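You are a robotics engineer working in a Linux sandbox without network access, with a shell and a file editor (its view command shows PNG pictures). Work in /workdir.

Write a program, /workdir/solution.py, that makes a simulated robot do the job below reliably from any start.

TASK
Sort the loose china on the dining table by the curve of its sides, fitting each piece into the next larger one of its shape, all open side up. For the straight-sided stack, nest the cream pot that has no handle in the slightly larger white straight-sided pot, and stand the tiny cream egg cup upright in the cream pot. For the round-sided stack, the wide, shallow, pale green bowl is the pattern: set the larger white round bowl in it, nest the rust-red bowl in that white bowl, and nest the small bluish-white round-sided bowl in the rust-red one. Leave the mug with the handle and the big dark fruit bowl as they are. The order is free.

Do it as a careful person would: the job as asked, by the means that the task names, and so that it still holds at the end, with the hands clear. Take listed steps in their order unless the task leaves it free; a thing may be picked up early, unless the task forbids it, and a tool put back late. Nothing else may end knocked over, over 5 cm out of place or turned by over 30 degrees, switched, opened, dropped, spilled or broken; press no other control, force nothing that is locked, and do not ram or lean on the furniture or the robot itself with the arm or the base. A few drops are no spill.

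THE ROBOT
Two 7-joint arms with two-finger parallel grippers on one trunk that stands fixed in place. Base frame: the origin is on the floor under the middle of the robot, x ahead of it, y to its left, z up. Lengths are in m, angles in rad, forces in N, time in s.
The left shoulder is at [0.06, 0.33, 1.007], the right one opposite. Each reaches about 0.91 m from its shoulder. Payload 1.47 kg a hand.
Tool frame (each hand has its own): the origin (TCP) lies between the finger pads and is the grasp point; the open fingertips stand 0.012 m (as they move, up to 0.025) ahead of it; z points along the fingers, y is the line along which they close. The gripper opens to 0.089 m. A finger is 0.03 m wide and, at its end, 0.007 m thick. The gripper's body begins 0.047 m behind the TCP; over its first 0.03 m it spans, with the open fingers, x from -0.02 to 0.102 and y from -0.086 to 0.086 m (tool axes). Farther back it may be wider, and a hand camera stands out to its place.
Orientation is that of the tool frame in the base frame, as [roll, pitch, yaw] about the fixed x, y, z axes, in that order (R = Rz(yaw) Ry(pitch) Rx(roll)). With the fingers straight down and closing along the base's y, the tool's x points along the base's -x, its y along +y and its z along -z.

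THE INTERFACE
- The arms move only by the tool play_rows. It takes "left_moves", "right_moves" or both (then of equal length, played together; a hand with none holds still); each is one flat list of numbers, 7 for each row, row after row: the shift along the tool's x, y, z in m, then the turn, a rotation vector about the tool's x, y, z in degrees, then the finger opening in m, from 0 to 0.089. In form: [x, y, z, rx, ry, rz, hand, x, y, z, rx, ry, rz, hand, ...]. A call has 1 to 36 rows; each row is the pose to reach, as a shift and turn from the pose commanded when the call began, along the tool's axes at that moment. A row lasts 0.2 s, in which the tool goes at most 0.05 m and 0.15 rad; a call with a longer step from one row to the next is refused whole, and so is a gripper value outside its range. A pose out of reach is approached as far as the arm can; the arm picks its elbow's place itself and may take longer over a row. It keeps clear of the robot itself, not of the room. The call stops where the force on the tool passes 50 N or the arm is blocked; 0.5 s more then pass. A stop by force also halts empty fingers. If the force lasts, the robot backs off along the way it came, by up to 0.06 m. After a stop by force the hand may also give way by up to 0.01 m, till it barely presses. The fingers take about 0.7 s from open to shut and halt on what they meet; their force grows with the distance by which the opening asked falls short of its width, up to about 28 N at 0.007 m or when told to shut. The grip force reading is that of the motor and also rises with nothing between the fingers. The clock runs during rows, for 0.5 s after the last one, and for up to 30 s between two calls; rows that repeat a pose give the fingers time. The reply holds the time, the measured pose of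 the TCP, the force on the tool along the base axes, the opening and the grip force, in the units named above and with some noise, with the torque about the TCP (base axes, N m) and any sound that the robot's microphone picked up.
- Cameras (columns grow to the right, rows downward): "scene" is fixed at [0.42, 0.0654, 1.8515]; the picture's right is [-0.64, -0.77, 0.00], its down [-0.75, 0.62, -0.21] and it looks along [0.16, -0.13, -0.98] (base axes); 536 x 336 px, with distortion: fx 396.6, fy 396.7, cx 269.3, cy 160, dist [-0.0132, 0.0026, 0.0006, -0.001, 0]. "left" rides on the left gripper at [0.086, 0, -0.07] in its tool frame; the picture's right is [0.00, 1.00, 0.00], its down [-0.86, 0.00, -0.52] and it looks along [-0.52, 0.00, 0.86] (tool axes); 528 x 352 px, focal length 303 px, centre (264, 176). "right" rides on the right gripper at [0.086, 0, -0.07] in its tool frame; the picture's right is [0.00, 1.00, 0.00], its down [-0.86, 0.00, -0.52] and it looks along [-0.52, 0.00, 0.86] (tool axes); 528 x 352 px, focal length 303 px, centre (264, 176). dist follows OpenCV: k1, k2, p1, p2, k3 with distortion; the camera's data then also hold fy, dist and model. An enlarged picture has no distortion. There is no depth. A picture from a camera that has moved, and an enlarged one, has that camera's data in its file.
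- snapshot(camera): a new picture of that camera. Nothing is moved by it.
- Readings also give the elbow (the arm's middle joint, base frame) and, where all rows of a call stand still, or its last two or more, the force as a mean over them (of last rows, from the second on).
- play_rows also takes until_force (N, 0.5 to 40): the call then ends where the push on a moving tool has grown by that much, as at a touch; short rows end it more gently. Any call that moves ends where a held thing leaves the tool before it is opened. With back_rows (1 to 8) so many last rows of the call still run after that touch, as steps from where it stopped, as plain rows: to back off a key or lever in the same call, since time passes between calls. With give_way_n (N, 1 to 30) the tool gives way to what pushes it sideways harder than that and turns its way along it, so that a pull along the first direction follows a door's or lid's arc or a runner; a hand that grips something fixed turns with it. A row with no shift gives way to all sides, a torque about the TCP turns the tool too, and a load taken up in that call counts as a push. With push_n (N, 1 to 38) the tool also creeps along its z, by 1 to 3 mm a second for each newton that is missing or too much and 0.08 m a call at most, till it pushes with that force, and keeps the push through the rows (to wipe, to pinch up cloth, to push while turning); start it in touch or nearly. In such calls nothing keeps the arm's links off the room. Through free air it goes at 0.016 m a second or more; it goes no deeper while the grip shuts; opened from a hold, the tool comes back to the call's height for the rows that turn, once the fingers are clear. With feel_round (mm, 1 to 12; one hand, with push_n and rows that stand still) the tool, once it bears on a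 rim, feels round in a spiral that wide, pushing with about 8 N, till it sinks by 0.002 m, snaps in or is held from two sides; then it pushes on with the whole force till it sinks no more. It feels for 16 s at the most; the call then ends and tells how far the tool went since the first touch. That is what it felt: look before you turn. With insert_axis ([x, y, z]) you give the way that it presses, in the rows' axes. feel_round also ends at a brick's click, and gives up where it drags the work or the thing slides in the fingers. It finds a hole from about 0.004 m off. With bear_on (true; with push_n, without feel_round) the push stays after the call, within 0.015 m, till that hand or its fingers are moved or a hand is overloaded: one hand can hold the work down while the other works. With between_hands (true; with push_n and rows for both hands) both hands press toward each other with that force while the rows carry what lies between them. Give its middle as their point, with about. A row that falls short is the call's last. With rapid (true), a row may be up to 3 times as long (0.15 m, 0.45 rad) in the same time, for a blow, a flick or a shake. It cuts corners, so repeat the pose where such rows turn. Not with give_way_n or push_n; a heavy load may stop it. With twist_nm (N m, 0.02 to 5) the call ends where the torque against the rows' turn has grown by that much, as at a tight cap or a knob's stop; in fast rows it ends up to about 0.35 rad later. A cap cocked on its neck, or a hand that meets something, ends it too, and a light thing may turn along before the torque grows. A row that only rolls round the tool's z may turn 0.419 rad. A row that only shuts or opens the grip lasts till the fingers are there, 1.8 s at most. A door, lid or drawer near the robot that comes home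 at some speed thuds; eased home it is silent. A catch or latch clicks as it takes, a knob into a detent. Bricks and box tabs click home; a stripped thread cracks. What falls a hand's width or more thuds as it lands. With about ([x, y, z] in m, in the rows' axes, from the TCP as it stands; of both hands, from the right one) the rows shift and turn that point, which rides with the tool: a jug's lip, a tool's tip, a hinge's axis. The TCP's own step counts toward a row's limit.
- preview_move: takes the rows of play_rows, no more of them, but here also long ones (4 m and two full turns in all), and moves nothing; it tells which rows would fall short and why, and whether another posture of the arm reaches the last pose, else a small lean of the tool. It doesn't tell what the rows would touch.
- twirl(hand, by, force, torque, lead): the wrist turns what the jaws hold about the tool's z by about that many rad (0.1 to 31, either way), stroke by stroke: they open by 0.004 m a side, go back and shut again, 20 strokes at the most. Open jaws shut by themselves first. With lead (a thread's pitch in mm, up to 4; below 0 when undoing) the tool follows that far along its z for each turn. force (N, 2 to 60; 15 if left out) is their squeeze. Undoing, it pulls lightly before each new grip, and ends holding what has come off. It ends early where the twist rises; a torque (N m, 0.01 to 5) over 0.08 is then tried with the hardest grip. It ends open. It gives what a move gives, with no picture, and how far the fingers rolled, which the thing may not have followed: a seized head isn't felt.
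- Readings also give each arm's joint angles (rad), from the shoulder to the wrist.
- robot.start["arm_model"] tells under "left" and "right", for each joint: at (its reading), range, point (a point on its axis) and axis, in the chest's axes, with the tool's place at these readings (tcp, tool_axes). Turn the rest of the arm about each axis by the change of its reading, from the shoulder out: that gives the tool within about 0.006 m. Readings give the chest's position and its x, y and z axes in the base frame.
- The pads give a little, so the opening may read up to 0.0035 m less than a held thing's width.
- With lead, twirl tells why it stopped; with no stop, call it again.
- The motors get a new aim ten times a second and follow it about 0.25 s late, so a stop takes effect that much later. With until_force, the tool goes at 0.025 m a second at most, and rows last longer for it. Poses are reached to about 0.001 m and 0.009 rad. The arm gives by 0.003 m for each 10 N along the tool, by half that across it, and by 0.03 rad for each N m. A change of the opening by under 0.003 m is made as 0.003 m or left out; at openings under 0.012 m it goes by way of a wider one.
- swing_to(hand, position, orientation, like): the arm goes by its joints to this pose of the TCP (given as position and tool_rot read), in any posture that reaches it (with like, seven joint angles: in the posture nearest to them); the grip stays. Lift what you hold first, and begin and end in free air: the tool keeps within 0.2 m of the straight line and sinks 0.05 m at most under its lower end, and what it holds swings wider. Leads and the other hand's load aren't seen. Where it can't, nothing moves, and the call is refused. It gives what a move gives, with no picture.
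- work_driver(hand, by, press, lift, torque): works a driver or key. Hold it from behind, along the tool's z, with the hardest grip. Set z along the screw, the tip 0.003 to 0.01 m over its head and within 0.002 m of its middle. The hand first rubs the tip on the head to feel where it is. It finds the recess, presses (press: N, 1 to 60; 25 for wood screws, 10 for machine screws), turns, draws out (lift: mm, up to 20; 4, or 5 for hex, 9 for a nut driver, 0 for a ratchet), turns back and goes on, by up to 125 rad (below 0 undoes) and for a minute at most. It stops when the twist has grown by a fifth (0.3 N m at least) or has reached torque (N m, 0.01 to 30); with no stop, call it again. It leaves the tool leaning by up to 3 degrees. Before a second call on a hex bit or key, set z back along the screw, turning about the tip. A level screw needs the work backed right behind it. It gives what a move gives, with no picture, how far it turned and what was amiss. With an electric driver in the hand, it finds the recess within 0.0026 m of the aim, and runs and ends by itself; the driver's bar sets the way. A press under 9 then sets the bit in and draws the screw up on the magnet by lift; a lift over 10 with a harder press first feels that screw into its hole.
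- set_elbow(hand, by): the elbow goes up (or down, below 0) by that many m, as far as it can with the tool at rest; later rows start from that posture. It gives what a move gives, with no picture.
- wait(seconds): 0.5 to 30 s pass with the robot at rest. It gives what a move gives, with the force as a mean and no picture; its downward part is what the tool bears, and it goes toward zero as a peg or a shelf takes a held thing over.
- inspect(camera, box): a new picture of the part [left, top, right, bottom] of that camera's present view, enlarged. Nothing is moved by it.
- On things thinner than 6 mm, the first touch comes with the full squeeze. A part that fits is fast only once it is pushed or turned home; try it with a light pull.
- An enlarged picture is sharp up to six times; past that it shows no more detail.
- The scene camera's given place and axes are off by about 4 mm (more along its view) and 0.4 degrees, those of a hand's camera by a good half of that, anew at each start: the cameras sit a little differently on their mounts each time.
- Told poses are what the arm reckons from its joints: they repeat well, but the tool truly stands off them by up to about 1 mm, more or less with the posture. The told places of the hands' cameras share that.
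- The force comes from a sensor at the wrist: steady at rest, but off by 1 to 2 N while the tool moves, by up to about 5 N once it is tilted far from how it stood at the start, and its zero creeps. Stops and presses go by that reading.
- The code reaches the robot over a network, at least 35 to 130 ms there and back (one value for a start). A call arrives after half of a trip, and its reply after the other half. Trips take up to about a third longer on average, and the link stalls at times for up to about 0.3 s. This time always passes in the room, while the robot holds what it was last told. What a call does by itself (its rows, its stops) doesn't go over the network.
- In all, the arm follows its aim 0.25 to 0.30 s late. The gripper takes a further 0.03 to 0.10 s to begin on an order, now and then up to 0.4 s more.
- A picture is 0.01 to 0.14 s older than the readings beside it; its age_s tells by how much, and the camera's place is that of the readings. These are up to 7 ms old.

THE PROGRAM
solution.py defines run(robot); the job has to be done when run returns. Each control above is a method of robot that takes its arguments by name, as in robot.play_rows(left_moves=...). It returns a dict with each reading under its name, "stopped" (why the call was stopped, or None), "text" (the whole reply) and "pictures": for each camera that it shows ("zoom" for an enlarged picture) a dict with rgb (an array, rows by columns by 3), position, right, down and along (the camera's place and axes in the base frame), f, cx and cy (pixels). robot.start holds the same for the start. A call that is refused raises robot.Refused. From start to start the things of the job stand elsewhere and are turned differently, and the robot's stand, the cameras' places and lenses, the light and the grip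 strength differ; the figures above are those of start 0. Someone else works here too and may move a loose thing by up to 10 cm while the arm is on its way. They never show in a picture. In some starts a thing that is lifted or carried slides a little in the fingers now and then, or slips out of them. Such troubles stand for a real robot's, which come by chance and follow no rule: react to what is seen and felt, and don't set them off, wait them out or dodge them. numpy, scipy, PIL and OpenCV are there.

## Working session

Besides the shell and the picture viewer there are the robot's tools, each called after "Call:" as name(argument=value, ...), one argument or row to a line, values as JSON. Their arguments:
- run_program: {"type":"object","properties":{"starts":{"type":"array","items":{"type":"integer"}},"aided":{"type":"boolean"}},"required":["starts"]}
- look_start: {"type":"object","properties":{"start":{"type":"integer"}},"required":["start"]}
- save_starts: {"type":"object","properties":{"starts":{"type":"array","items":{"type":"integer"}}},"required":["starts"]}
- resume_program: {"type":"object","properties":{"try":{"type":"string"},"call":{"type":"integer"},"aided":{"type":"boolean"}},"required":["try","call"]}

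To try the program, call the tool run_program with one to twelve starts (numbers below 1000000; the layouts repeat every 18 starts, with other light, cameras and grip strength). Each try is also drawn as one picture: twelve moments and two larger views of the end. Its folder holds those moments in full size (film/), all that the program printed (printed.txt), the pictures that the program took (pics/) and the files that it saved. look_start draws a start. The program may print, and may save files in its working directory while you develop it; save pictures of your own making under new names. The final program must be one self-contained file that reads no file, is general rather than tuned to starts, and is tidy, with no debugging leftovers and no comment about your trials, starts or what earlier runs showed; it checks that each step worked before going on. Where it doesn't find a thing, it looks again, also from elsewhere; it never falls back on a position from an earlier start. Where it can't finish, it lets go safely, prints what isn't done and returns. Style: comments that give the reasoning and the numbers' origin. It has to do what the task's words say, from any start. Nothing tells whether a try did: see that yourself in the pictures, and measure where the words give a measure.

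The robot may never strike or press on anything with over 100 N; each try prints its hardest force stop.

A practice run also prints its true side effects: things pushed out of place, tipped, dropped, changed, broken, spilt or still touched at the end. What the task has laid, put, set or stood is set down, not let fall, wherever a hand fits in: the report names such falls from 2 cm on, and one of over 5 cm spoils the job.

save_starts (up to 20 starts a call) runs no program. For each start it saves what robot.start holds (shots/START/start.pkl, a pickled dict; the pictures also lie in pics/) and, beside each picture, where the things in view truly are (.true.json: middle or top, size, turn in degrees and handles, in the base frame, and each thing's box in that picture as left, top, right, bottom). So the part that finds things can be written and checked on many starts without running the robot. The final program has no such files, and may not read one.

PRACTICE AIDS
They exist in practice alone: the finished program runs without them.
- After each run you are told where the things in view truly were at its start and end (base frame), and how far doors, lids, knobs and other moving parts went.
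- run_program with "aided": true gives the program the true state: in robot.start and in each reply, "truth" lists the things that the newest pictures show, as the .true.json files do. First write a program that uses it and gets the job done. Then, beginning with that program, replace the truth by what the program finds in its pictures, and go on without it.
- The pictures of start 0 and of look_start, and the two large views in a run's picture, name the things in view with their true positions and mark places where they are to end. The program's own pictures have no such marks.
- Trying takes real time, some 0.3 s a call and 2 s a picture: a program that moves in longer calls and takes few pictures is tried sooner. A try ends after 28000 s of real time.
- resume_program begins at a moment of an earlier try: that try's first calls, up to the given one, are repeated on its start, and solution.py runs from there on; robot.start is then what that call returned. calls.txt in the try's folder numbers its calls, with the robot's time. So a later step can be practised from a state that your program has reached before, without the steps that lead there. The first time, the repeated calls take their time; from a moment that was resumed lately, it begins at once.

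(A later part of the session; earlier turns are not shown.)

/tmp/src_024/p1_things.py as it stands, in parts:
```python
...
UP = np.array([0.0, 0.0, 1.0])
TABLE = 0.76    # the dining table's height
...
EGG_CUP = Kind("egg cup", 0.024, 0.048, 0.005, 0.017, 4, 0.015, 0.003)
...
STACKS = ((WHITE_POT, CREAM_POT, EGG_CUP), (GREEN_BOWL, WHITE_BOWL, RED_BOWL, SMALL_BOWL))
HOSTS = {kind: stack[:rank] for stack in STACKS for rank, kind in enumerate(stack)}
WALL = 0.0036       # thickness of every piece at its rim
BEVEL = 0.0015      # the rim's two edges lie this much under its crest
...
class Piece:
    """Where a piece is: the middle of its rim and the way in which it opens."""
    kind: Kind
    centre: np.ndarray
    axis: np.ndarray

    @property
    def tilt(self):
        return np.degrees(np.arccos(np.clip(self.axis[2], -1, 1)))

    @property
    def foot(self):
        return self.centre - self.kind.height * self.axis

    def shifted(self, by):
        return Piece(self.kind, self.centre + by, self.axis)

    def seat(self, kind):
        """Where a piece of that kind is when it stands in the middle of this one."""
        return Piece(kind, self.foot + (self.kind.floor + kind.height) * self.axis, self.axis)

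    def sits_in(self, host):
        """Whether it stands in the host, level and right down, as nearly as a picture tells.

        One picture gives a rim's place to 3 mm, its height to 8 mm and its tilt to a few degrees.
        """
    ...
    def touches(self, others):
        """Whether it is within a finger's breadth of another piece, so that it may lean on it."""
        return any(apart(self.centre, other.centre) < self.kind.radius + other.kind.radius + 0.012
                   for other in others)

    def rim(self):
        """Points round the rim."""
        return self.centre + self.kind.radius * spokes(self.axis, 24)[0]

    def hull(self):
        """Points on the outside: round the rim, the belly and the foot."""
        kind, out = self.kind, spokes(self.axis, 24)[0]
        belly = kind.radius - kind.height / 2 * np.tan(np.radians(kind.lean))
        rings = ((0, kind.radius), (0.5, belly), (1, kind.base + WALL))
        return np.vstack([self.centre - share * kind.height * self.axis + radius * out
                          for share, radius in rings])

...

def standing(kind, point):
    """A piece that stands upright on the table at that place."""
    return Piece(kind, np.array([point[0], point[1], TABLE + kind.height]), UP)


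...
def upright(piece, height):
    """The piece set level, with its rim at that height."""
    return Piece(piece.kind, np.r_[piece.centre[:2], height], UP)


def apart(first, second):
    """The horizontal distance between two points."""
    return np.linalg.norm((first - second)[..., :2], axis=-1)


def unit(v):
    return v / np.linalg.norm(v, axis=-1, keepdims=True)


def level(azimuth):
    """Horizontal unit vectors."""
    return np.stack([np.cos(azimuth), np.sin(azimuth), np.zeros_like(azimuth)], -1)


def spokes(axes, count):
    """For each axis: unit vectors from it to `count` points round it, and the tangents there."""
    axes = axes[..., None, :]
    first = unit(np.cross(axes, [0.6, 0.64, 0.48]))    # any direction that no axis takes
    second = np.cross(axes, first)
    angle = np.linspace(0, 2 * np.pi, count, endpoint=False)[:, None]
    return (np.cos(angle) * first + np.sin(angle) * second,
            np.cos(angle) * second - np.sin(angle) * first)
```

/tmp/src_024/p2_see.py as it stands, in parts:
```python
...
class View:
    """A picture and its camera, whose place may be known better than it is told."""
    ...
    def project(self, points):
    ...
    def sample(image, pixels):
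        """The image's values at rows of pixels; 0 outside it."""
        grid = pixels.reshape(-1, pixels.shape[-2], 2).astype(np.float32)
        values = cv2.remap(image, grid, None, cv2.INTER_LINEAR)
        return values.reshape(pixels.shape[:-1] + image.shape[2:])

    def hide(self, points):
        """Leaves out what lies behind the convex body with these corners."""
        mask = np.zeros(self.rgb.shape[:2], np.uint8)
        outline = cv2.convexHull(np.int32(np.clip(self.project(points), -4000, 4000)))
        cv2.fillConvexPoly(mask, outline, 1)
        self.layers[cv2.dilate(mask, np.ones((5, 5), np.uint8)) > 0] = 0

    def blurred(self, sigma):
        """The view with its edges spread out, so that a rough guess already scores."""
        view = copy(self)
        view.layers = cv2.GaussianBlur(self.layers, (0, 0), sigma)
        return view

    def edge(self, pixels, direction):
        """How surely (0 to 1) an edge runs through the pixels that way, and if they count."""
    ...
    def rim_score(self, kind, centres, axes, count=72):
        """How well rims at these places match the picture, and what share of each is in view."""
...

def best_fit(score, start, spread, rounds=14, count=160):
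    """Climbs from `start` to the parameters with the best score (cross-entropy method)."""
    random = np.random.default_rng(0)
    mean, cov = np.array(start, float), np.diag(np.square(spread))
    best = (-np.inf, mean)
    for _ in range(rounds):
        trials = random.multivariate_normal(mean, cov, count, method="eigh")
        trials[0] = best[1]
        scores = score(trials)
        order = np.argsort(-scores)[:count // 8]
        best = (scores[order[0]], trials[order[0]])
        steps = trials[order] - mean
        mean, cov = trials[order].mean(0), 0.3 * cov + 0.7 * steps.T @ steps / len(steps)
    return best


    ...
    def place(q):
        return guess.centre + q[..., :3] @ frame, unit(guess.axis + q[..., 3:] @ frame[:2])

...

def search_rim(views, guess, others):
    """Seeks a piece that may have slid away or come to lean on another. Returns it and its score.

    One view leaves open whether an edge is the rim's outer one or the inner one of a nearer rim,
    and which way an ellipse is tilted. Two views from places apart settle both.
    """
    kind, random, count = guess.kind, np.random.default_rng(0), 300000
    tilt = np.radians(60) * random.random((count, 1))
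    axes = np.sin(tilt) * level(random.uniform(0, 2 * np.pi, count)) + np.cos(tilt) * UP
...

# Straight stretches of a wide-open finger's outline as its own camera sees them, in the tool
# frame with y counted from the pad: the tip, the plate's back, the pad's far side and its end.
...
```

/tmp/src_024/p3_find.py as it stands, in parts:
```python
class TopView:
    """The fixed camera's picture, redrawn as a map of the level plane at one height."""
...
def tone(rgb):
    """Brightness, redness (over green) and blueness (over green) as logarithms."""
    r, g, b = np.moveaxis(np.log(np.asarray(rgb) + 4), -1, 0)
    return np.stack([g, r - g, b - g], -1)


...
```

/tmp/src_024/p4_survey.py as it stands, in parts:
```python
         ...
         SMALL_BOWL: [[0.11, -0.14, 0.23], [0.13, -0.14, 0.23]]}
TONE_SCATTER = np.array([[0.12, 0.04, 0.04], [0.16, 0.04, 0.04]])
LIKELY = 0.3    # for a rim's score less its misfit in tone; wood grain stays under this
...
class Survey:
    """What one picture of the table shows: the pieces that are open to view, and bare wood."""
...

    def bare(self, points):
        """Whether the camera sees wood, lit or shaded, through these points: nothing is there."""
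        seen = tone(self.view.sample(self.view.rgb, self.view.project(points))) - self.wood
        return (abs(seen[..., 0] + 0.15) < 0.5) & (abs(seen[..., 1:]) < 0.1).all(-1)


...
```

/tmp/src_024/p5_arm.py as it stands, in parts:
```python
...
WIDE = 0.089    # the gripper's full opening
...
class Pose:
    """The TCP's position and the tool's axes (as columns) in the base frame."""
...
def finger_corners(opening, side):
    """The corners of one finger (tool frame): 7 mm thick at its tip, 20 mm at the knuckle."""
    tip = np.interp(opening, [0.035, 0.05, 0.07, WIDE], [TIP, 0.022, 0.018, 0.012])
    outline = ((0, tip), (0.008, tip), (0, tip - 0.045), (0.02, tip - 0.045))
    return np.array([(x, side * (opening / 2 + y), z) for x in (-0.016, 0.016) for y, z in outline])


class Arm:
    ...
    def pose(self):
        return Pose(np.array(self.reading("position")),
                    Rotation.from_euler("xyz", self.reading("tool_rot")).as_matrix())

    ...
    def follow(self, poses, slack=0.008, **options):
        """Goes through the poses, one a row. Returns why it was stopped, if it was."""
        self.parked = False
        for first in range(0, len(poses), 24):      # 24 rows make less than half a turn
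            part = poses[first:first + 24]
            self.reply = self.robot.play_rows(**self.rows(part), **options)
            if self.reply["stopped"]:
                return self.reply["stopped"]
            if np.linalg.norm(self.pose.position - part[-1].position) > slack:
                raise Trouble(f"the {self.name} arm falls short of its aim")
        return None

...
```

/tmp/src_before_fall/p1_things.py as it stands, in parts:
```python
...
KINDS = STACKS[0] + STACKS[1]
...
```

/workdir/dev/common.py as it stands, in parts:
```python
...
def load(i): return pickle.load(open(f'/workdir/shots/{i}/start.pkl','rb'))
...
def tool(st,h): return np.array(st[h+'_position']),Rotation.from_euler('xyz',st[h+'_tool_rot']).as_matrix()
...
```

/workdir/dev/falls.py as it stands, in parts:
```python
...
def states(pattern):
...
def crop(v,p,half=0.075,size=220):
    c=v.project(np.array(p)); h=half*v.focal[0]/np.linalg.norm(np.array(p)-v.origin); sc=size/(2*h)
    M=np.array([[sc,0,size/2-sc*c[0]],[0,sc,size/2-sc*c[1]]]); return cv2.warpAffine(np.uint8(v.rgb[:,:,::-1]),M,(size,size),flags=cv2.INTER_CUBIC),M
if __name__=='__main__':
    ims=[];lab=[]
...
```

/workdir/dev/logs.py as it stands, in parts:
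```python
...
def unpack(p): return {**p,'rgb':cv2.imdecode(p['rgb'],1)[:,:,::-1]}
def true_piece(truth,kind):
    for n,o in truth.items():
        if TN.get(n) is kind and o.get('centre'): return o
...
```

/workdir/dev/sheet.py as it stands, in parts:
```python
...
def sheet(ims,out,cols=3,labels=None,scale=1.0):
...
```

View /workdir/dev/sheet.png

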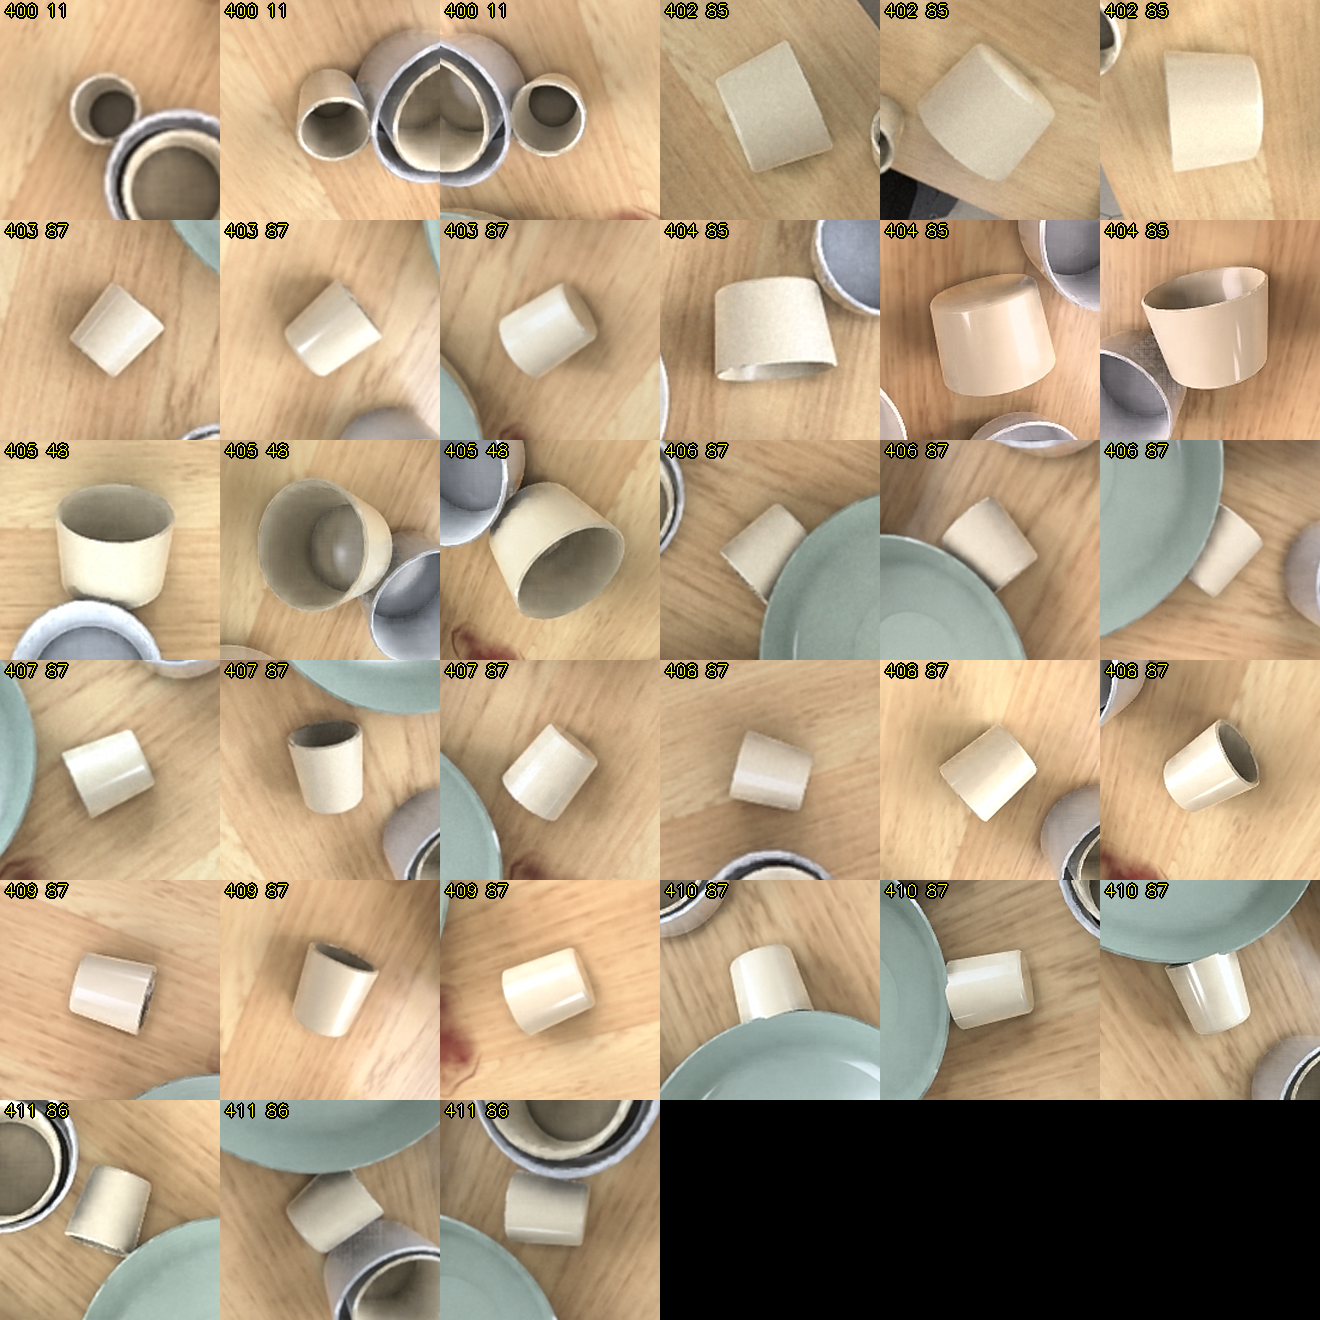

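```bash
cd /workdir/dev && cat > t_out.py <<'E'
from falls import *
def outline_score(self, kind, centres, axes, count=32):
    out, tangent = spokes(axes, count)
    centres, axes = centres[:, None], axes[:, None]
    sight = self.origin - centres
    ahead, front = (sight * axes).sum(-1), (sight * out).sum(-1) > 0
    rims = centres + kind.radius * out - BEVEL * axes
    feet = centres + (kind.base + WALL) * out - (kind.height - BEVEL) * axes
    across, share = unit(np.cross(axes, sight)), np.linspace(0.1, 0.9, count // 4)[:, None]
    points, runs, shown = [rims, feet], [tangent * kind.radius * 2*np.pi/count] * 2, [front | (ahead > 0), front | (ahead < -kind.height)]
    for side in (across, -across):
        down = (kind.base + WALL - kind.radius) * side - kind.height * axes
        points.append(centres + kind.radius * side + share * down)
        runs.append(down.repeat(len(share), 1)/len(share)); shown.append(np.ones(points[-1].shape[:2],bool))
    points, runs, shown = np.hstack(points), np.hstack(runs), np.hstack(shown)
    pixels = self.project(points)
    runs = self.project(points + 0.01 * runs) - pixels + 1e-9
    score, counts = self.edge(pixels, unit(runs))
    w = np.linalg.norm(runs, axis=-1) * shown
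    w /= w.sum(-1, keepdims=True)
    seen = (w * counts).sum(-1)
    if len(pixels)==1: outline_score.px=pixels[0][shown[0]]
    return (w * score * counts).sum(-1) / np.maximum(seen, 0.7)
View.outline_score=outline_score
def lying(kind, xy, az):
    t=np.radians(90-kind.lean+0.5); axes=np.sin(t)*level(az)+np.cos(t)*UP
    mid=np.c_[xy,np.full(len(az),TABLE+0.97*(kind.radius+kind.base+WALL)/2)]
    return mid+kind.height/2*axes,axes
if __name__=='__main__':
  for s in states('030_*'):
    if s['true']['tilt']<80: continue
    k=s['kind']; t0=time.time(); v=s['scene']
    for o in s['others']: v.hide(o.hull())
    b=v.blurred(0.8)
    g=np.stack(np.meshgrid(np.arange(0.5,1.0,0.005),np.arange(-0.5,0.5,0.005),np.radians(np.arange(0,180,15))),-1).reshape(-1,3)
    sc=np.hstack([b.outline_score(k,*lying(k,p[:,:2],p[:,2]),16) for p in np.array_split(g,100)])
    res=[]
    for _ in range(12):
        seed=g[np.argmax(sc)]; sc[apart(g,seed)<0.03]=-1
        res.append(max((best_fit(lambda q:v.outline_score(k,*lying(k,q[:,:2],q[:,2])),seed+[0,0,f],[0.003,0.003,0.15],6) for f in(0,np.pi)),key=lambda r:r[0]))
    res.sort(key=lambda r:-r[0])
    print(s['run'][-3:],k.name,round(time.time()-t0,1),' '.join(f"{val:.2f}@{apart(q,np.array(s['true']['centre']))*1e3:.0f}" for val,q in res[:7]))
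E
python3 t_out.py
```

```text
402 cream pot 2.7 0.49@1 0.44@372 0.43@369 0.42@58 0.35@352 0.35@469 0.34@359
403 egg cup 2.7 0.53@4 0.50@363 0.44@344 0.44@444 0.43@376 0.43@393 0.42@268
404 cream pot 2.7 0.56@6 0.54@202 0.53@270 0.51@232 0.51@245 0.50@208 0.49@203
406 egg cup 2.7 0.47@4 0.46@537 0.43@402 0.43@502 0.41@163 0.40@342 0.40@478
407 egg cup 2.7 0.61@2 0.49@429 0.49@379 0.48@482 0.46@536 0.45@50 0.35@286
408 egg cup 2.7 0.54@3 0.45@393 0.44@357 0.44@276 0.44@304 0.42@314 0.42@424
409 egg cup 2.7 0.58@2 0.45@409 0.41@466 0.41@349 0.41@284 0.40@492 0.39@505
410 egg cup 2.8 0.56@6 0.47@188 0.45@398 0.44@453 0.43@355 0.42@344 0.41@396
411 egg cup 2.8 0.56@1 0.46@182 0.45@531 0.44@386 0.44@466 0.42@501 0.42@339
```

View /workdir/runs/030_start401/film.png

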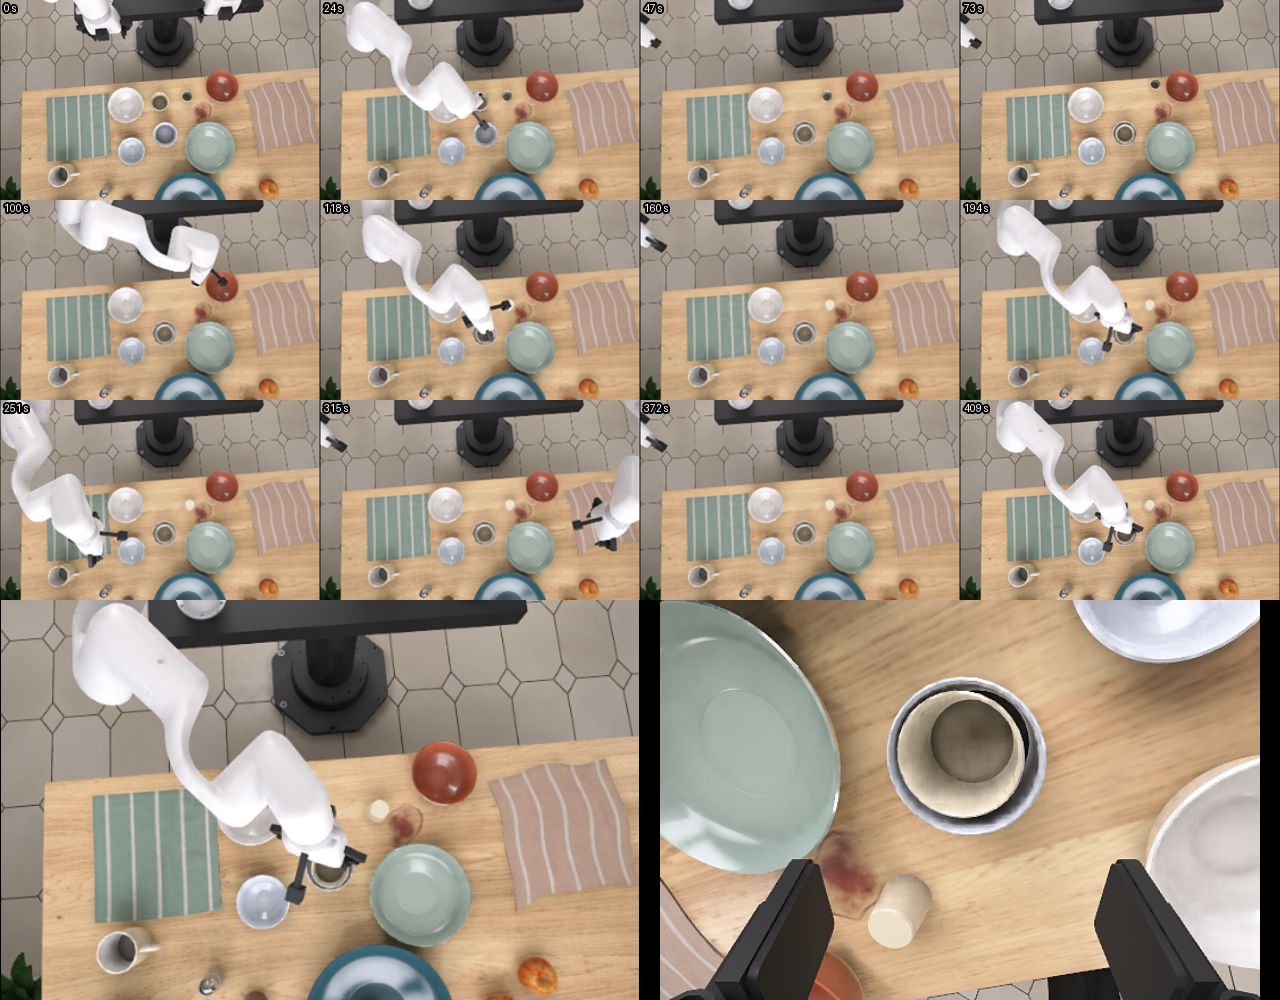

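```bash
cd /workdir && head -c 1000 runs/026_start308/printed.txt; echo; ls runs/024_start308; sed -n 79,83p runs/024_start308/calls.txt; for n in 095 110; do python3 -c "
import json;d=json.load(open('runs/024_start308/pics/${n}_right.json'));print({k:d[k] for k in d if k in('position','along')})"; done
```

```text
t: 127.3
left_position: [0.38, 0.5798, 1.0296]
left_tool_rot: [3.14, 0.002, 0.659]
left_force: [0.1, -0.1, -0.1]
left_ft_torque: [0.02, 0.02, 0.0]
left_opening: 0.0888
left_finger_force: 0.1
left_joint angles: [-2.257, 0.873, 2.054, 2.054, -0.744, 1.588, 0.644]
left_elbow: [-0.0361, 0.5209, 1.2139]
right_position: [0.7351, -0.062, 0.8917]
right_tool_rot: [3.119, -0.439, 0.583]
right_force: [-0.8, -0.2, 0.0]
right_ft_torque: [0.04, -0.11, -0.01]
right_opening: 0.0
right_finger_force: 22.7
right_joint angles: [-0.342, 1.009, 1.08, 1.398, -1.054, 0.843, 0.305]
right_elbow: [0.3219, -0.374, 1.1421]
right joints allow a turn about the tool's z of: [3.665, -3.316]
chest position: [-0.0, -0.0, 1.0068]
chest axes: [[1.0, 0.0, 0.0], [0.0, 1.0, 0.0], [0.0, 0.0, 1.0]]
stopped in row 14 (right hand): the held thing left the tool; the commanded pose is now the measured one
{'name': 'sugar pot', 'centre': [0.822, -0.139, 0.793], 'size': [0.08, 0.076, 0.055], 'yaw': -180.0, 'tilt': 0, 'foot_top_z': [
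calls.txt
film
film.png
pics
printed.txt
solution.py
79 123.9 s snapshot
80 127.3 s play_rows
81 128.4 s play_rows
82 129.4 s play_rows
83 132.4 s swing_to
{'position': [0.708, 0.0879, 0.9386], 'along': [-0.0802, -0.0865, -0.993]}
{'position': [0.6679, -0.0035, 1.0133], 'along': [0.3882, -0.4046, -0.828]}
```

```bash
cd /workdir && python3 - <<'E'
import re
def sub(f,a,b):
    s=open(f).read(); assert s.count(a)==1,(f,a,s.count(a)); open(f,'w').write(s.replace(a,b))
f='src/p1_things.py'
sub(f,'''WALL = 0.0036 ''','''POTS = STACKS[0][1:]    # these are tall enough to topple when they slip; a bowl rocks back
WALL = 0.0036 ''')
sub(f,'''    def shifted(self, by):
        return Piece(self.kind, self.centre + by, self.axis)
''','''    @property
    def middle(self):
        return self.centre - self.kind.height / 2 * self.axis

    @property
    def lift(self):
        """How high its lowest point is over the table."""
        return self.centre[2] - rest_height(self.kind, np.radians(self.tilt))

    def shifted(self, by):
        return Piece(self.kind, self.centre + by, self.axis)
''')
sub(f,'''def standing(kind, point):''','''def rest_height(kind, tilt):
    """The height of the rim's middle when the piece touches the table, with its foot or its rim."""
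    return TABLE + np.maximum(kind.height * np.cos(tilt) + (kind.base + WALL / 2) * np.sin(tilt),
                              kind.radius * np.sin(tilt))


def standing(kind, point):''')
sub(f,'''def spokes(axes, count):''','''def tilted(tilt, azimuth):
    """Unit vectors that lean from the vertical by `tilt` toward `azimuth`."""
    return np.sin(tilt)[..., None] * level(azimuth) + np.cos(tilt)[..., None] * UP


def spokes(axes, count):''')
f='src/p2_see.py'
sub(f,'''

def best_fit(''','''
    def outline_score(self, kind, centres, axes, count=48):
        """How well pots match the picture by their rim, foot and sides, whichever way they lie."""
        out, tangent = spokes(axes, count)
        centres, axes, foot = centres[:, None], axes[:, None], kind.base + WALL
        sight = self.origin - centres
        ahead, near = (sight * axes).sum(-1), (sight * out).sum(-1) > 0
        # Each part is a row of points, the stretch that each stands for, and whether it shows.
        arc = 2 * np.pi / count * tangent
        parts = [(centres + kind.radius * out - BEVEL * axes, kind.radius * arc, near | (ahead > 0)),
                 (centres + foot * out - (kind.height - BEVEL) * axes, foot * arc,
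                  near | (ahead < -kind.height))]
        shares = np.linspace(0.1, 0.9, count // 4)[:, None]
        for side in (1, -1):
            across = side * unit(np.cross(axes, sight))
            down = (foot - kind.radius) * across - kind.height * axes
            line = centres + kind.radius * across + shares * down
            parts.append((line, np.broadcast_to(down / len(shares), line.shape),
                          np.ones(line.shape[:2], bool)))
        points, stretches, shows = map(np.hstack, zip(*parts))
        pixels = self.project(points)
        runs = self.project(points + 0.01 * stretches) - pixels + 1e-9
        score, counts = self.edge(pixels, unit(runs))
        weights = np.linalg.norm(runs, axis=-1) * shows
        seen = np.maximum((weights * counts).sum(1), 0.7 * weights.sum(1))  # a part proves less
        return (weights * counts * score).sum(1) / seen


def best_fit(''')
s=open(f).read(); i=s.index('def search_rim'); j=s.index('# Straight stretches') if '# Straight stretches' in s else len(s)
new='''def best_places(match, views, kind, centres, axes):
    """The pieces that match all the views best, climbed to from these guesses, with their scores.

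    `match` rates many places of a piece in one view.
    """
    scale = np.repeat([1, kind.radius], 3)      # how far each parameter moves the rim

    def score(views, q, count=48):
        values = [match(view, kind, q[:, :3], unit(q[:, 3:]), count) for view in views]
        return (np.min(values, 0) * 2 + np.max(values, 0)) / 3

    def climb(views, start, reach):
        return best_fit(lambda q: score(views, q), start, reach / scale, 10)

    coarse = [view.blurred(3) for view in views]
    guesses = np.hstack([centres, axes])
    scores = np.hstack([score(coarse, part, 16) for part in np.array_split(guesses, 60)])
    for _ in range(20):
        seed = guesses[np.argmax(scores)]
        scores[np.linalg.norm((guesses - seed) * scale, axis=1) < 0.015] = -1
        value, q = climb(views, climb(coarse, seed, 0.004)[1], 0.0015)
        piece = Piece(kind, q[:3], unit(q[3:]))
        if piece.lift > -0.008:
            yield piece, value


def search_rim(views, guess, others):
    """Seeks a piece that may have slid away or come to lean on another. Returns it and its score.

    One view leaves open whether an edge is the rim's outer one or the inner one of a nearer rim,
    and which way an ellipse is tilted. Two views from places apart settle both.
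    """
    def match(view, kind, centres, axes, count):
        value, seen = view.rim_score(kind, centres, axes, count)
        facing = (axes * unit(view.origin - centres)).sum(1)
        # A rim half hidden or seen edge-on would match any stretch of edge.
        return value * np.minimum(seen / 0.6, 1) * np.clip(facing / 0.4, 0, 1)

    kind, random, count = guess.kind, np.random.default_rng(0), 300000
    tilt = np.radians(60) * random.random(count)
    axes = tilted(tilt, random.uniform(0, 2 * np.pi, count))
    centres = guess.centre + random.normal(0, 0.04, (count, 3))
    centres[:, 2] = rest_height(kind, tilt) + 0.04 * random.random(count)   # up on a wall
    fits = [(guess, 0)]
    for piece, value in best_places(match, views, kind, centres, axes):
        if piece.stands:
            fits.append((upright(piece, piece.centre[2]), value))
        elif piece.touches(others):     # else it would have nothing to rest on
            fits.append((piece, value))
    return max(fits, key=lambda fit: fit[1])


def search_outline(views, guess, others):
    """Seeks a pot that has toppled, on the table or on other china. Returns it and its score."""
    kind, random, count = guess.kind, np.random.default_rng(0), 200000
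    # Half of the guesses lie on their side on the table; the rest are turned any way, and higher.
    loose = np.arange(count) % 2
    tilt = np.where(loose, np.arccos(random.uniform(-1, 1, count)), np.radians(90 - kind.lean))
    axes = tilted(tilt, random.uniform(0, 2 * np.pi, count))
    centres = guess.middle + random.normal(0, 0.025, (count, 3)) + kind.height / 2 * axes
    centres[:, 2] = rest_height(kind, tilt) + 0.05 * loose * random.random(count) ** 2
    fits = [(piece, value) for piece, value
            in best_places(View.outline_score, views, kind, centres, axes)
            if piece.lift < 0.006 or piece.touches(others)]
    return max(fits + [(guess, 0)], key=lambda fit: fit[1])


'''
open(f,'w').write(s[:i]+new+s[j:])
f='src/p5_arm.py'
sub(f,'''            part = poses[first:first + 24]
''','''            part = poses[max(first - 1, 0):first + 24]      # one again, for an arm that lags
''')
E
tail -5 src/p2_see.py; head -3 src/p3_find.py
cd dev; cat > t_out2.py <<'E'
from falls import *
S=states('030_*')
# the two natural ones
for run in('028_start308','029_start300'):
    L=pickle.load(open('/workdir/runs/'+run+'/log.pkl','rb')); V=[]
    for i,l in enumerate(L):
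        if l['call']=='view':
            v=View(unpack(L[i-1]['rep']['pictures'][l['cam']]),l['origin']); pose=Pose(*l['pose']); T=l['truth']
            for side in(1,-1): v.hide(pose.place(finger_corners(WIDE,side)))
            V.append(v)
    oth=[Piece(k,np.array(true_piece(T,k)['centre'])+k.height/2*UP,UP) for k in KINDS if k is not EGG_CUP and true_piece(T,k)]
    for a,b in((0,1),(1,2),(0,2)): S.append(dict(run=run,kind=EGG_CUP,true=true_piece(T,EGG_CUP),views=[V[a],V[b]],others=oth))
def drawo(im,M,v,p):
    o=spokes(p.axis,40)[0]
    for P,c in((p.centre+p.kind.radius*o,(0,0,255)),(p.foot+(p.kind.base+WALL)*o,(255,0,0))):
        for q in v.project(P)@M[:,:2].T+M[:,2]: cv2.circle(im,tuple(np.int32(q)),1,c,-1)
from multiprocessing import Pool
def one(i):
    s=S[i]; k=s['kind']; c=np.array(s['true']['centre']); t0=time.time()
    for v in s['views']:
        for o in s['others']:
            if o.kind not in HOSTS[k]: v.hide(o.hull())
    g=standing(k,c+np.random.default_rng(i).normal(0,0.01,3))
    r,rs=search_rim(s['views'],g,s['others']); t1=time.time()
    p,sc=search_outline(s['views'],g,s['others'])
    txt=f"{s['run'][-3:]} {k.name} true {s['true']['tilt']} | rim {rs:.2f} tilt {r.tilt:.0f} err {np.linalg.norm(r.middle-c)*1e3:.0f} | outline {sc:.2f} tilt {p.tilt:.0f} err {np.round((p.middle-c)*1e3,1)} lift {p.lift*1e3:.1f} t {t1-t0:.1f} {time.time()-t1:.1f}"
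    ims=[]
    for v in s['views']:
        im,M=crop(v,c,0.06,200); drawo(im,M,v,p); ims.append(im)
    return txt,ims
if __name__=='__main__':
    cv2.setNumThreads(0)
    R=[one(i) for i in range(len(S))]
    for t,_ in R: print(t)
    sheet([i for _,ims in R for i in ims],'sheet.png',6,[t[:3] for t,ims in R for i in ims])
E
python3 t_out2.py
```

```text
    grid = np.stack(np.meshgrid(steps, steps, steps), -1).reshape(-1, 3)
    value, shift = best_fit(contrast, grid[np.argmax(contrast(grid))], [0.0006] * 3)
    told = (view.origin - position) @ rotation
    return told + shift if value > 5 else told      # dark fingers on a light ground give 7 to 10


class TopView:
    """The fixed camera's picture, redrawn as a map of the level plane at one height."""
400 egg cup true 11 | rim 0.65 tilt 13 err 1 | outline 0.56 tilt 166 err [ 0.8 -0.7  2.1] lift -0.0 t 5.3 6.7
402 cream pot true 85 | rim 0.43 tilt 68 err 163 | outline 0.50 tilt 87 err [1.3 0.4 1.8] lift -0.9 t 5.4 6.8
403 egg cup true 87 | rim 0.44 tilt 70 err 128 | outline 0.52 tilt 92 err [ 0.4 -0.6  1.4] lift -1.3 t 5.1 6.7
404 cream pot true 85 | rim 0.44 tilt 20 err 96 | outline 0.53 tilt 90 err [ 0.3 -0.3 -1.1] lift -4.9 t 5.1 6.8
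405 cream pot true 48 | rim 0.41 tilt 21 err 86 | outline 0.51 tilt 51 err [-0.9  0.4 -2.1] lift -2.9 t 5.4 6.7
406 egg cup true 87 | rim 0.48 tilt 79 err 109 | outline 0.46 tilt 107 err [ 4.1  0.5 12.3] lift 4.3 t 5.1 6.4
407 egg cup true 87 | rim 0.49 tilt 68 err 120 | outline 0.55 tilt 88 err [-0.1  2.4 -1.2] lift -2.4 t 5.0 6.8
408 egg cup true 87 | rim 0.47 tilt 18 err 94 | outline 0.55 tilt 90 err [-0.5 -0.6  1.6] lift -0.2 t 5.2 6.4
409 egg cup true 87 | rim 0.29 tilt 77 err 162 | outline 0.54 tilt 88 err [0.3 0.8 1. ] lift -0.3 t 5.3 6.8
410 egg cup true 87 | rim 0.44 tilt 32 err 113 | outline 0.58 tilt 93 err [ 0.9 -1.2  0.3] lift -2.7 t 5.3 7.0
411 egg cup true 86 | rim 0.46 tilt 24 err 76 | outline 0.48 tilt 91 err [ 0.7  0.8 -0. ] lift -2.5 t 5.2 6.8
308 egg cup true 87 | rim 0.34 tilt 18 err 5 | outline 0.49 tilt 87 err [0.7 2.1 0.5] lift -0.4 t 5.4 6.9
308 egg cup true 87 | rim 0.31 tilt 67 err 12 | outline 0.56 tilt 84 err [1.4 1.5 0.7] lift 1.4 t 5.3 6.9
308 egg cup true 87 | rim 0.57 tilt 25 err 176 | outline 0.48 tilt 87 err [0.1 1.9 0.6] lift 0.1 t 5.2 6.8
300 egg cup true 51 | rim 0.44 tilt 61 err 28 | outline 0.61 tilt 53 err [ 0.3 -1.4  2. ] lift 12.5 t 5.0 6.4
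300 egg cup true 51 | rim 0.62 tilt 51 err 3 | outline 0.62 tilt 52 err [ 0.2 -1.2  2.6] lift 13.0 t 5.0 6.7
300 egg cup true 51 | rim 0.45 tilt 32 err 14 | outline 0.63 tilt 51 err [ 0.4 -2.   3.1] lift 13.4 t 5.3 6.7
```

View /workdir/dev/sheet.png

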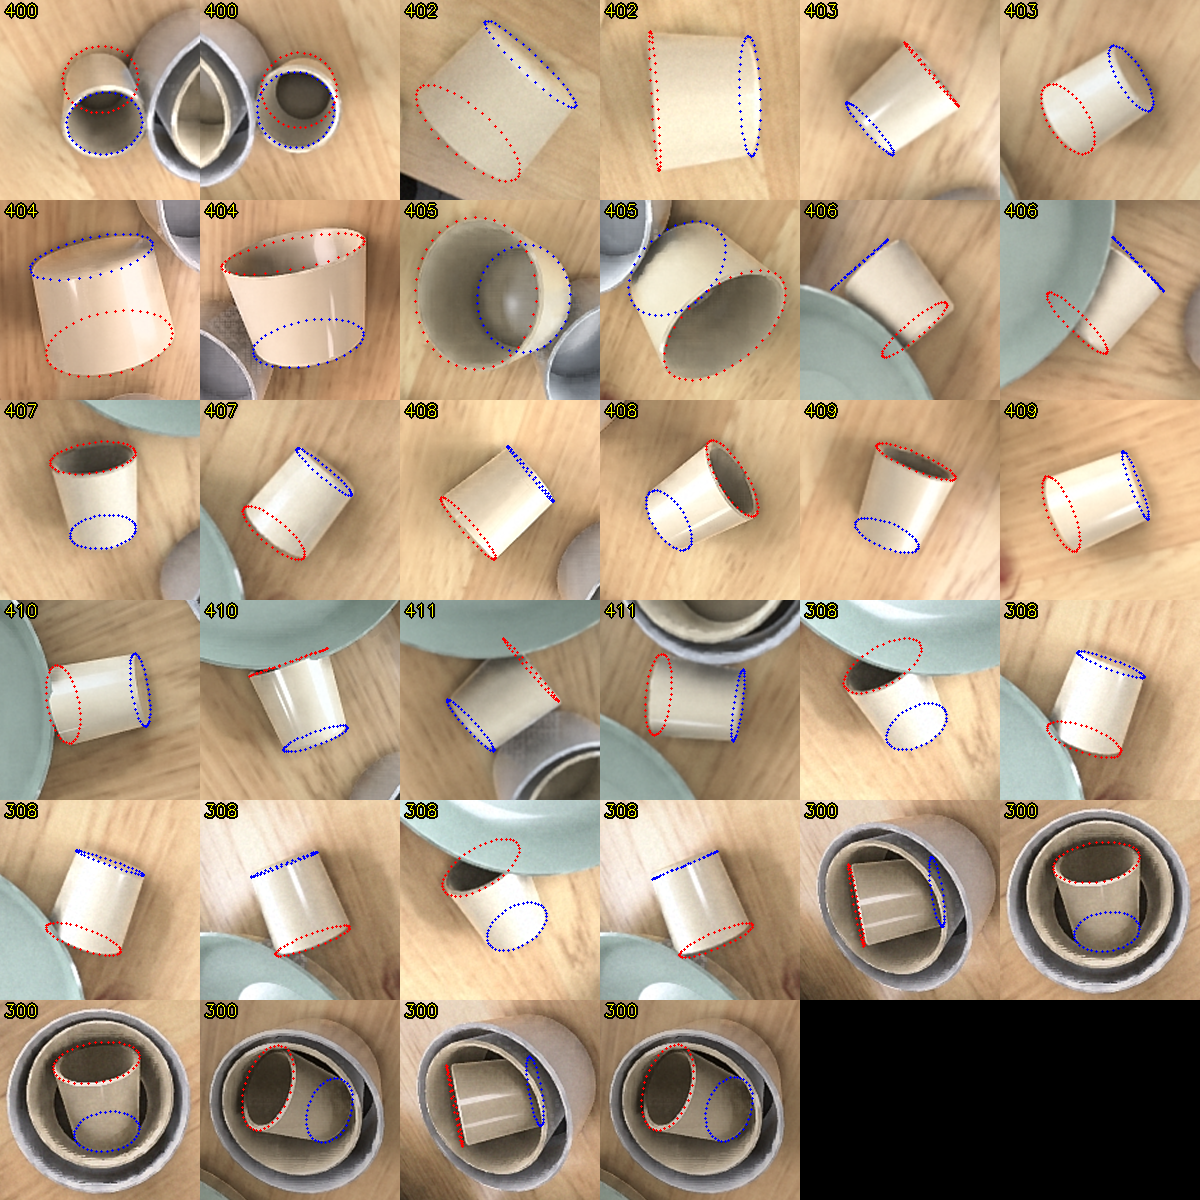

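```bash
cd /workdir/dev && cat > t_out3.py <<'E'
from t_out2 import *
def oscore(views,p): 
    v=[w.outline_score(p.kind,p.centre[None],p.axis[None])[0] for w in views]; return (2*min(v)+max(v))/3
# earlier two-view searches (positives: upright / leaning; negatives: 401)
def searches(pat):
    for run in sorted(glob.glob('/workdir/runs/'+pat)):
        if not os.path.exists(run+'/log.pkl'): continue
        L=pickle.load(open(run+'/log.pkl','rb')); st={}; pics=[]
        for l in L:
            if 'rep' in l:
                st.update({a:b for a,b in l['rep'].items() if a!='pictures'})
                if l['call']=='snapshot' and l['args']['camera']!='scene':
                    c=l['args']['camera']; pics.append((l['rep']['pictures'][c],Pose(*tool(st,c))))
            if l['call']=='search' and KN[l['kind']] in POTS and len(l['origins'])==2:
                k=KN[l['kind']]; V=[]; oth=[Piece(KN[n],c,a) for n,c,a in l['others']]
                for (p,pose),o in zip(pics[-2:],l['origins']):
                    v=View(unpack(p),o)
                    for side in(1,-1): v.hide(pose.place(finger_corners(WIDE,side)))
                    for q in oth:
                        if q.kind not in HOSTS[k]: v.hide(q.hull())
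                    V.append(v)
                yield dict(run=run,n=l['n'],kind=k,views=V,others=oth,guess=Piece(k,*l['guess']),true=true_piece(l['truth'],k))
J=[];cnt=Counter()
for pat in('017_*','018_*','019_*','025_*','030_*'):
    for s in searches(pat):
        cnt[s['run']]+=1
        if cnt[s['run']]<=3: J.append(s)
def one2(i):
    s=J[i]; c=np.array(s['true']['centre'])
    r,rs=search_rim(s['views'],s['guess'],s['others']); p,sc=search_outline(s['views'],s['guess'],s['others'])
    return f"{s['run'][-12:]}#{s['n']} {s['kind'].name[:3]} true {s['true']['tilt']} z {c[2]} d {apart(c,s['guess'].centre)*1e3:.0f} | rim {rs:.2f} o {oscore(s['views'],r):.2f} tilt {r.tilt:.0f} err {np.linalg.norm(r.middle-c)*1e3:.0f} | outline {sc:.2f} tilt {p.tilt:.0f} err {np.linalg.norm(p.middle-c)*1e3:.0f} lift {p.lift*1e3:.0f}"
if __name__=='__main__':
    cv2.setNumThreads(0); print(len(J),os.cpu_count())
    with Pool(min(8,os.cpu_count())) as P:
        for t in P.map(one2,range(len(J))): print(t)
E
OMP_NUM_THREADS=1 OPENBLAS_NUM_THREADS=1 timeout 560 python3 t_out3.py
```

```text
15 2
s/017_start0#73 egg true 0 z 0.784 d 1 | rim 0.66 o 0.49 tilt 0 err 3 | outline 0.59 tilt 177 err 1 lift -1
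s/017_start0#101 egg true 0 z 0.784 d 15 | rim 0.67 o 0.50 tilt 0 err 2 | outline 0.59 tilt 177 err 2 lift -1
s/017_start0#131 egg true 0 z 0.784 d 15 | rim 0.65 o 0.46 tilt 0 err 2 | outline 0.60 tilt 177 err 2 lift 0
/017_start15#69 cre true 0 z 0.793 d 1 | rim 0.76 o 0.66 tilt 0 err 2 | outline 0.68 tilt 3 err 2 lift 4
/017_start16#78 egg true 0 z 0.794 d 2 | rim 0.78 o 0.71 tilt 1 err 2 | outline 0.73 tilt 1 err 1 lift 11
/017_start19#97 egg true 0 z 0.794 d 2 | rim 0.75 o 0.65 tilt 2 err 3 | outline 0.70 tilt 0 err 3 lift 13
s/017_start3#101 egg true 0 z 0.794 d 4 | rim 0.77 o 0.65 tilt 4 err 3 | outline 0.72 tilt 0 err 1 lift 11
030_start401#100 egg true 1 z 0.834 d 250 | rim 0.47 o 0.32 tilt 31 err 258 | outline 0.32 tilt 117 err 239 lift 40
030_start401#154 egg true 1 z 0.834 d 250 | rim 0.46 o 0.31 tilt 31 err 257 | outline 0.32 tilt 34 err 256 lift 26
030_start401#208 egg true 1 z 0.834 d 250 | rim 0.41 o 0.28 tilt 37 err 254 | outline 0.34 tilt 86 err 250 lift 10
030_start402#103 cre true 0 z 0.788 d 1 | rim 0.61 o 0.50 tilt 0 err 2 | outline 0.58 tilt 4 err 2 lift -1
030_start407#79 egg true 0 z 0.784 d 1 | rim 0.62 o 0.48 tilt 0 err 3 | outline 0.54 tilt 177 err 2 lift -2
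030_start408#67 egg true 0 z 0.784 d 1 | rim 0.72 o 0.61 tilt 0 err 2 | outline 0.62 tilt 0 err 2 lift 2
030_start408#100 egg true 0 z 0.784 d 1 | rim 0.72 o 0.61 tilt 0 err 2 | outline 0.62 tilt 1 err 2 lift 1
030_start410#79 egg true 8 z 0.787 d 3 | rim 0.65 o 0.46 tilt 10 err 2 | outline 0.55 tilt 169 err 3 lift -2
```

```bash
cd /workdir/dev && cat > t_tone.py <<'E'
from falls import *
for s in states('030_*'):
    if s['true']['tilt']<40: continue
    v=s['scene']; top=TopView(v,TABLE+0.053); ahead=(abs(top.points[...,0]-0.75)<0.2)&(abs(top.points[...,1])<0.35)
    wood=tone(np.median(top.rgb[ahead&top.rgb.any(2)],0))
    P=np.array(s['true']['centre'])+0.008*spokes(UP,8)[0]
    print(s['run'][-3:],np.round(tone(np.median(v.sample(v.rgb,v.project(P)),0))-wood,2),np.round(wood,2))
E
python3 t_tone.py
```

```text
402 [ 0.33 -0.07  0.09] [ 4.99  0.11 -0.22]
403 [ 0.24 -0.07  0.08] [ 5.1   0.13 -0.18]
404 [ 0.24 -0.08  0.08] [ 5.21  0.12 -0.16]
405 [ 0.29 -0.1   0.16] [ 5.26  0.1  -0.2 ]
406 [ 0.25 -0.08  0.08] [ 5.09  0.12 -0.2 ]
407 [ 0.29 -0.04  0.05] [ 5.18  0.04 -0.1 ]
408 [ 0.32 -0.1   0.13] [ 5.09  0.14 -0.2 ]
409 [ 0.32 -0.08  0.11] [ 5.1   0.14 -0.17]
410 [ 0.3  -0.06  0.1 ] [ 5.18  0.08 -0.17]
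411 [ 0.23 -0.04  0.05] [ 5.25  0.07 -0.16]
```

```bash
cd /workdir && python3 - <<'E'
def sub(f,a,b):
    s=open(f).read(); assert s.count(a)==1,(f,a,s.count(a)); open(f,'w').write(s.replace(a,b))
f='src/p2_see.py'
sub(f,'''    kind, random, count = guess.kind, np.random.default_rng(0), 200000
    # Half of the guesses lie on their side on the table; the rest are turned any way, and higher.
    loose = np.arange(count) % 2
    tilt = np.where(loose, np.arccos(random.uniform(-1, 1, count)), np.radians(90 - kind.lean))
''','''    kind, random, count = guess.kind, np.random.default_rng(0), 200000
    flat = np.radians(90 - kind.lean)

    def match(view, kind, centres, axes, count):    # in doubt, it lies flat on the table
        off = ((centres[:, 2] - rest_height(kind, flat)) ** 2
               + (kind.height * (axes[:, 2] - np.cos(flat))) ** 2)
        return view.outline_score(kind, centres, axes, count) + 0.05 * np.exp(-off / 0.004 ** 2)

    loose = np.arange(count) % 2    # half of the guesses are turned any way, and may be higher
    tilt = np.where(loose, np.arccos(random.uniform(-1, 1, count)), flat)
''')
sub(f,'''    fits = [(piece, value) for piece, value
            in best_places(View.outline_score, views, kind, centres, axes)
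            if piece.lift < 0.006 or piece.touches(others)]
''','''    fits = [(piece, value) for piece, value in best_places(match, views, kind, centres, axes)
            if piece.lift < 0.006 or piece.touches(others)]
''')
sub(f,'''        parts = [(centres + kind.radius * out - BEVEL * axes, kind.radius * arc, near | (ahead > 0)),
''','''        parts = [(centres + kind.radius * out - BEVEL * axes, kind.radius * arc,
                  near | (ahead > 0)),
''')
f='src/p4_survey.py'
sub(f,'''TONE_SCATTER =''','''POT_OUTSIDE = [0.28, -0.07, 0.09]     # the same for the side or foot of a toppled one
TONE_SCATTER =''')
sub(f,'''    def bare(self, points):''','''    def toppled(self, kind, others):
        """Places where a pot seems to lie on its side or stand on its head, the likeliest first."""
        view = self.view.blurred(0.8)
        for other in others:
            view.hide(other.hull())
        reached = np.arange(0.45, 1.0, 0.004), np.arange(-0.55, 0.55, 0.004)
        cells = np.stack(np.meshgrid(*reached, [TABLE + kind.radius]), -1).reshape(-1, 1, 3)
        patches = view.sample(view.rgb, view.project(cells[:, :] + 0.008 * spokes(UP, 6)[0]))
        miss = (tone(np.median(patches, 1)) - self.wood - POT_OUTSIDE) / TONE_SCATTER[0]
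        miss = np.linalg.norm(miss, axis=1)
        cells, miss = cells[miss < 3, 0], miss[miss < 3]        # bare wood misses by 3.7
        axes = np.vstack([level(np.radians(np.arange(0, 180, 15))), -UP])
        for _ in range(2):
            pass

    def bare(self, points):''')
E
python3 - <<'E'
f='/workdir/src/p4_survey.py'
s=open(f).read(); i=s.index('    def toppled'); j=s.index('    def bare(')
new='''    def toppled(self, kind, others):
        """Places where a pot seems to lie on its side or stand on its head, the likeliest first."""
        view = self.view.blurred(0.8)
        for other in others:
            view.hide(other.hull())
        axes = np.vstack([level(np.radians(np.arange(0, 180, 15))), -UP])
        patch, rated = 0.008 * spokes(UP, 6)[0], []
        for x in np.arange(0.45, 1.0, 0.004):       # as far as the arms reach
            cells = np.array([(x, y, TABLE + kind.radius) for y in np.arange(-0.55, 0.55, 0.004)])
            seen = tone(np.median(view.sample(view.rgb, view.project(cells[:, None] + patch)), 1))
            miss = np.linalg.norm((seen - self.wood - POT_OUTSIDE) / TONE_SCATTER[0], axis=1)
            centres = (cells[:, None] + kind.height / 2 * axes).reshape(-1, 3)
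            scores = view.outline_score(kind, centres, np.tile(axes, (len(cells), 1)), 16)
            rated.extend(zip(scores.reshape(len(cells), -1).max(1) - 0.04 * miss, cells))
        places = []
        for value, cell in sorted(rated, key=lambda pair: -pair[0]):
            if value > 0.2 and all(apart(cell, place) > 0.05 for place in places):
                places.append(cell)
                print(round(value,2),end=' ')
        return places[:2]

'''
open(f,'w').write(s[:i]+new+s[j:])
E
cd dev; cat > t_top.py <<'E'
from falls import *
def survey_of(v):
    s=Survey.__new__(Survey); s.view=v; top=TopView(v,TABLE+0.053); ahead=(abs(top.points[...,0]-0.75)<0.2)&(abs(top.points[...,1])<0.35)
    s.wood=tone(np.median(top.rgb[ahead&top.rgb.any(2)],0)); return s
if __name__=='__main__':
  for s in states('030_*'):
    t0=time.time(); P=survey_of(s['scene']).toppled(s['kind'],s['others'])
    print(' ->',s['run'][-3:],s['true']['tilt'],[round(apart(p,np.array(s['true']['centre']))*1e3) for p in P],round(time.time()-t0,1))
  L=pickle.load(open('/workdir/runs/030_start401/log.pkl','rb'))
  sc=[l for l in L if l['call']=='snapshot' and l['args']['camera']=='scene'][-1]
  T={}
  for l in L:
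    for o in (l.get('rep') or {}).get('truth') or []: T[o['name']]=o
  oth=[Piece(k,np.array(true_piece(T,k)['centre'])+k.height/2*UP,UP) for k in KINDS if k is not EGG_CUP and true_piece(T,k)]
  print(survey_of(View(unpack(sc['rep']['pictures']['scene']))).toppled(EGG_CUP,oth))
E
python3 t_top.py
```

```text
0.24 0.24  -> 400 11 [245, 312] 5.1
0.42 0.25 0.22 0.22  -> 402 85 [3, 551] 5.1
0.43 0.21 0.21  -> 403 87 [2, 271] 4.9
0.45 0.26 0.25 0.23 0.23 0.23 0.22 0.22 0.21 0.2  -> 404 85 [7, 271] 5.0
0.32 0.24 0.22  -> 405 48 [34, 464] 4.9
0.36 0.24  -> 406 87 [6, 501] 4.9
0.46 0.25 0.25 0.24 0.24  -> 407 87 [1, 429] 4.9
0.34 0.23 0.2  -> 408 87 [4, 487] 4.9
0.44 0.24 0.2  -> 409 87 [3, 506] 4.9
0.42 0.25 0.23 0.2  -> 410 87 [5, 488] 4.8
0.42 0.26 0.25 0.23  -> 411 86 [0, 182] 4.8
0.49 0.21 0.2 [array([0.618, 0.054, 0.784]), array([ 0.586, -0.17 ,  0.784])]
```

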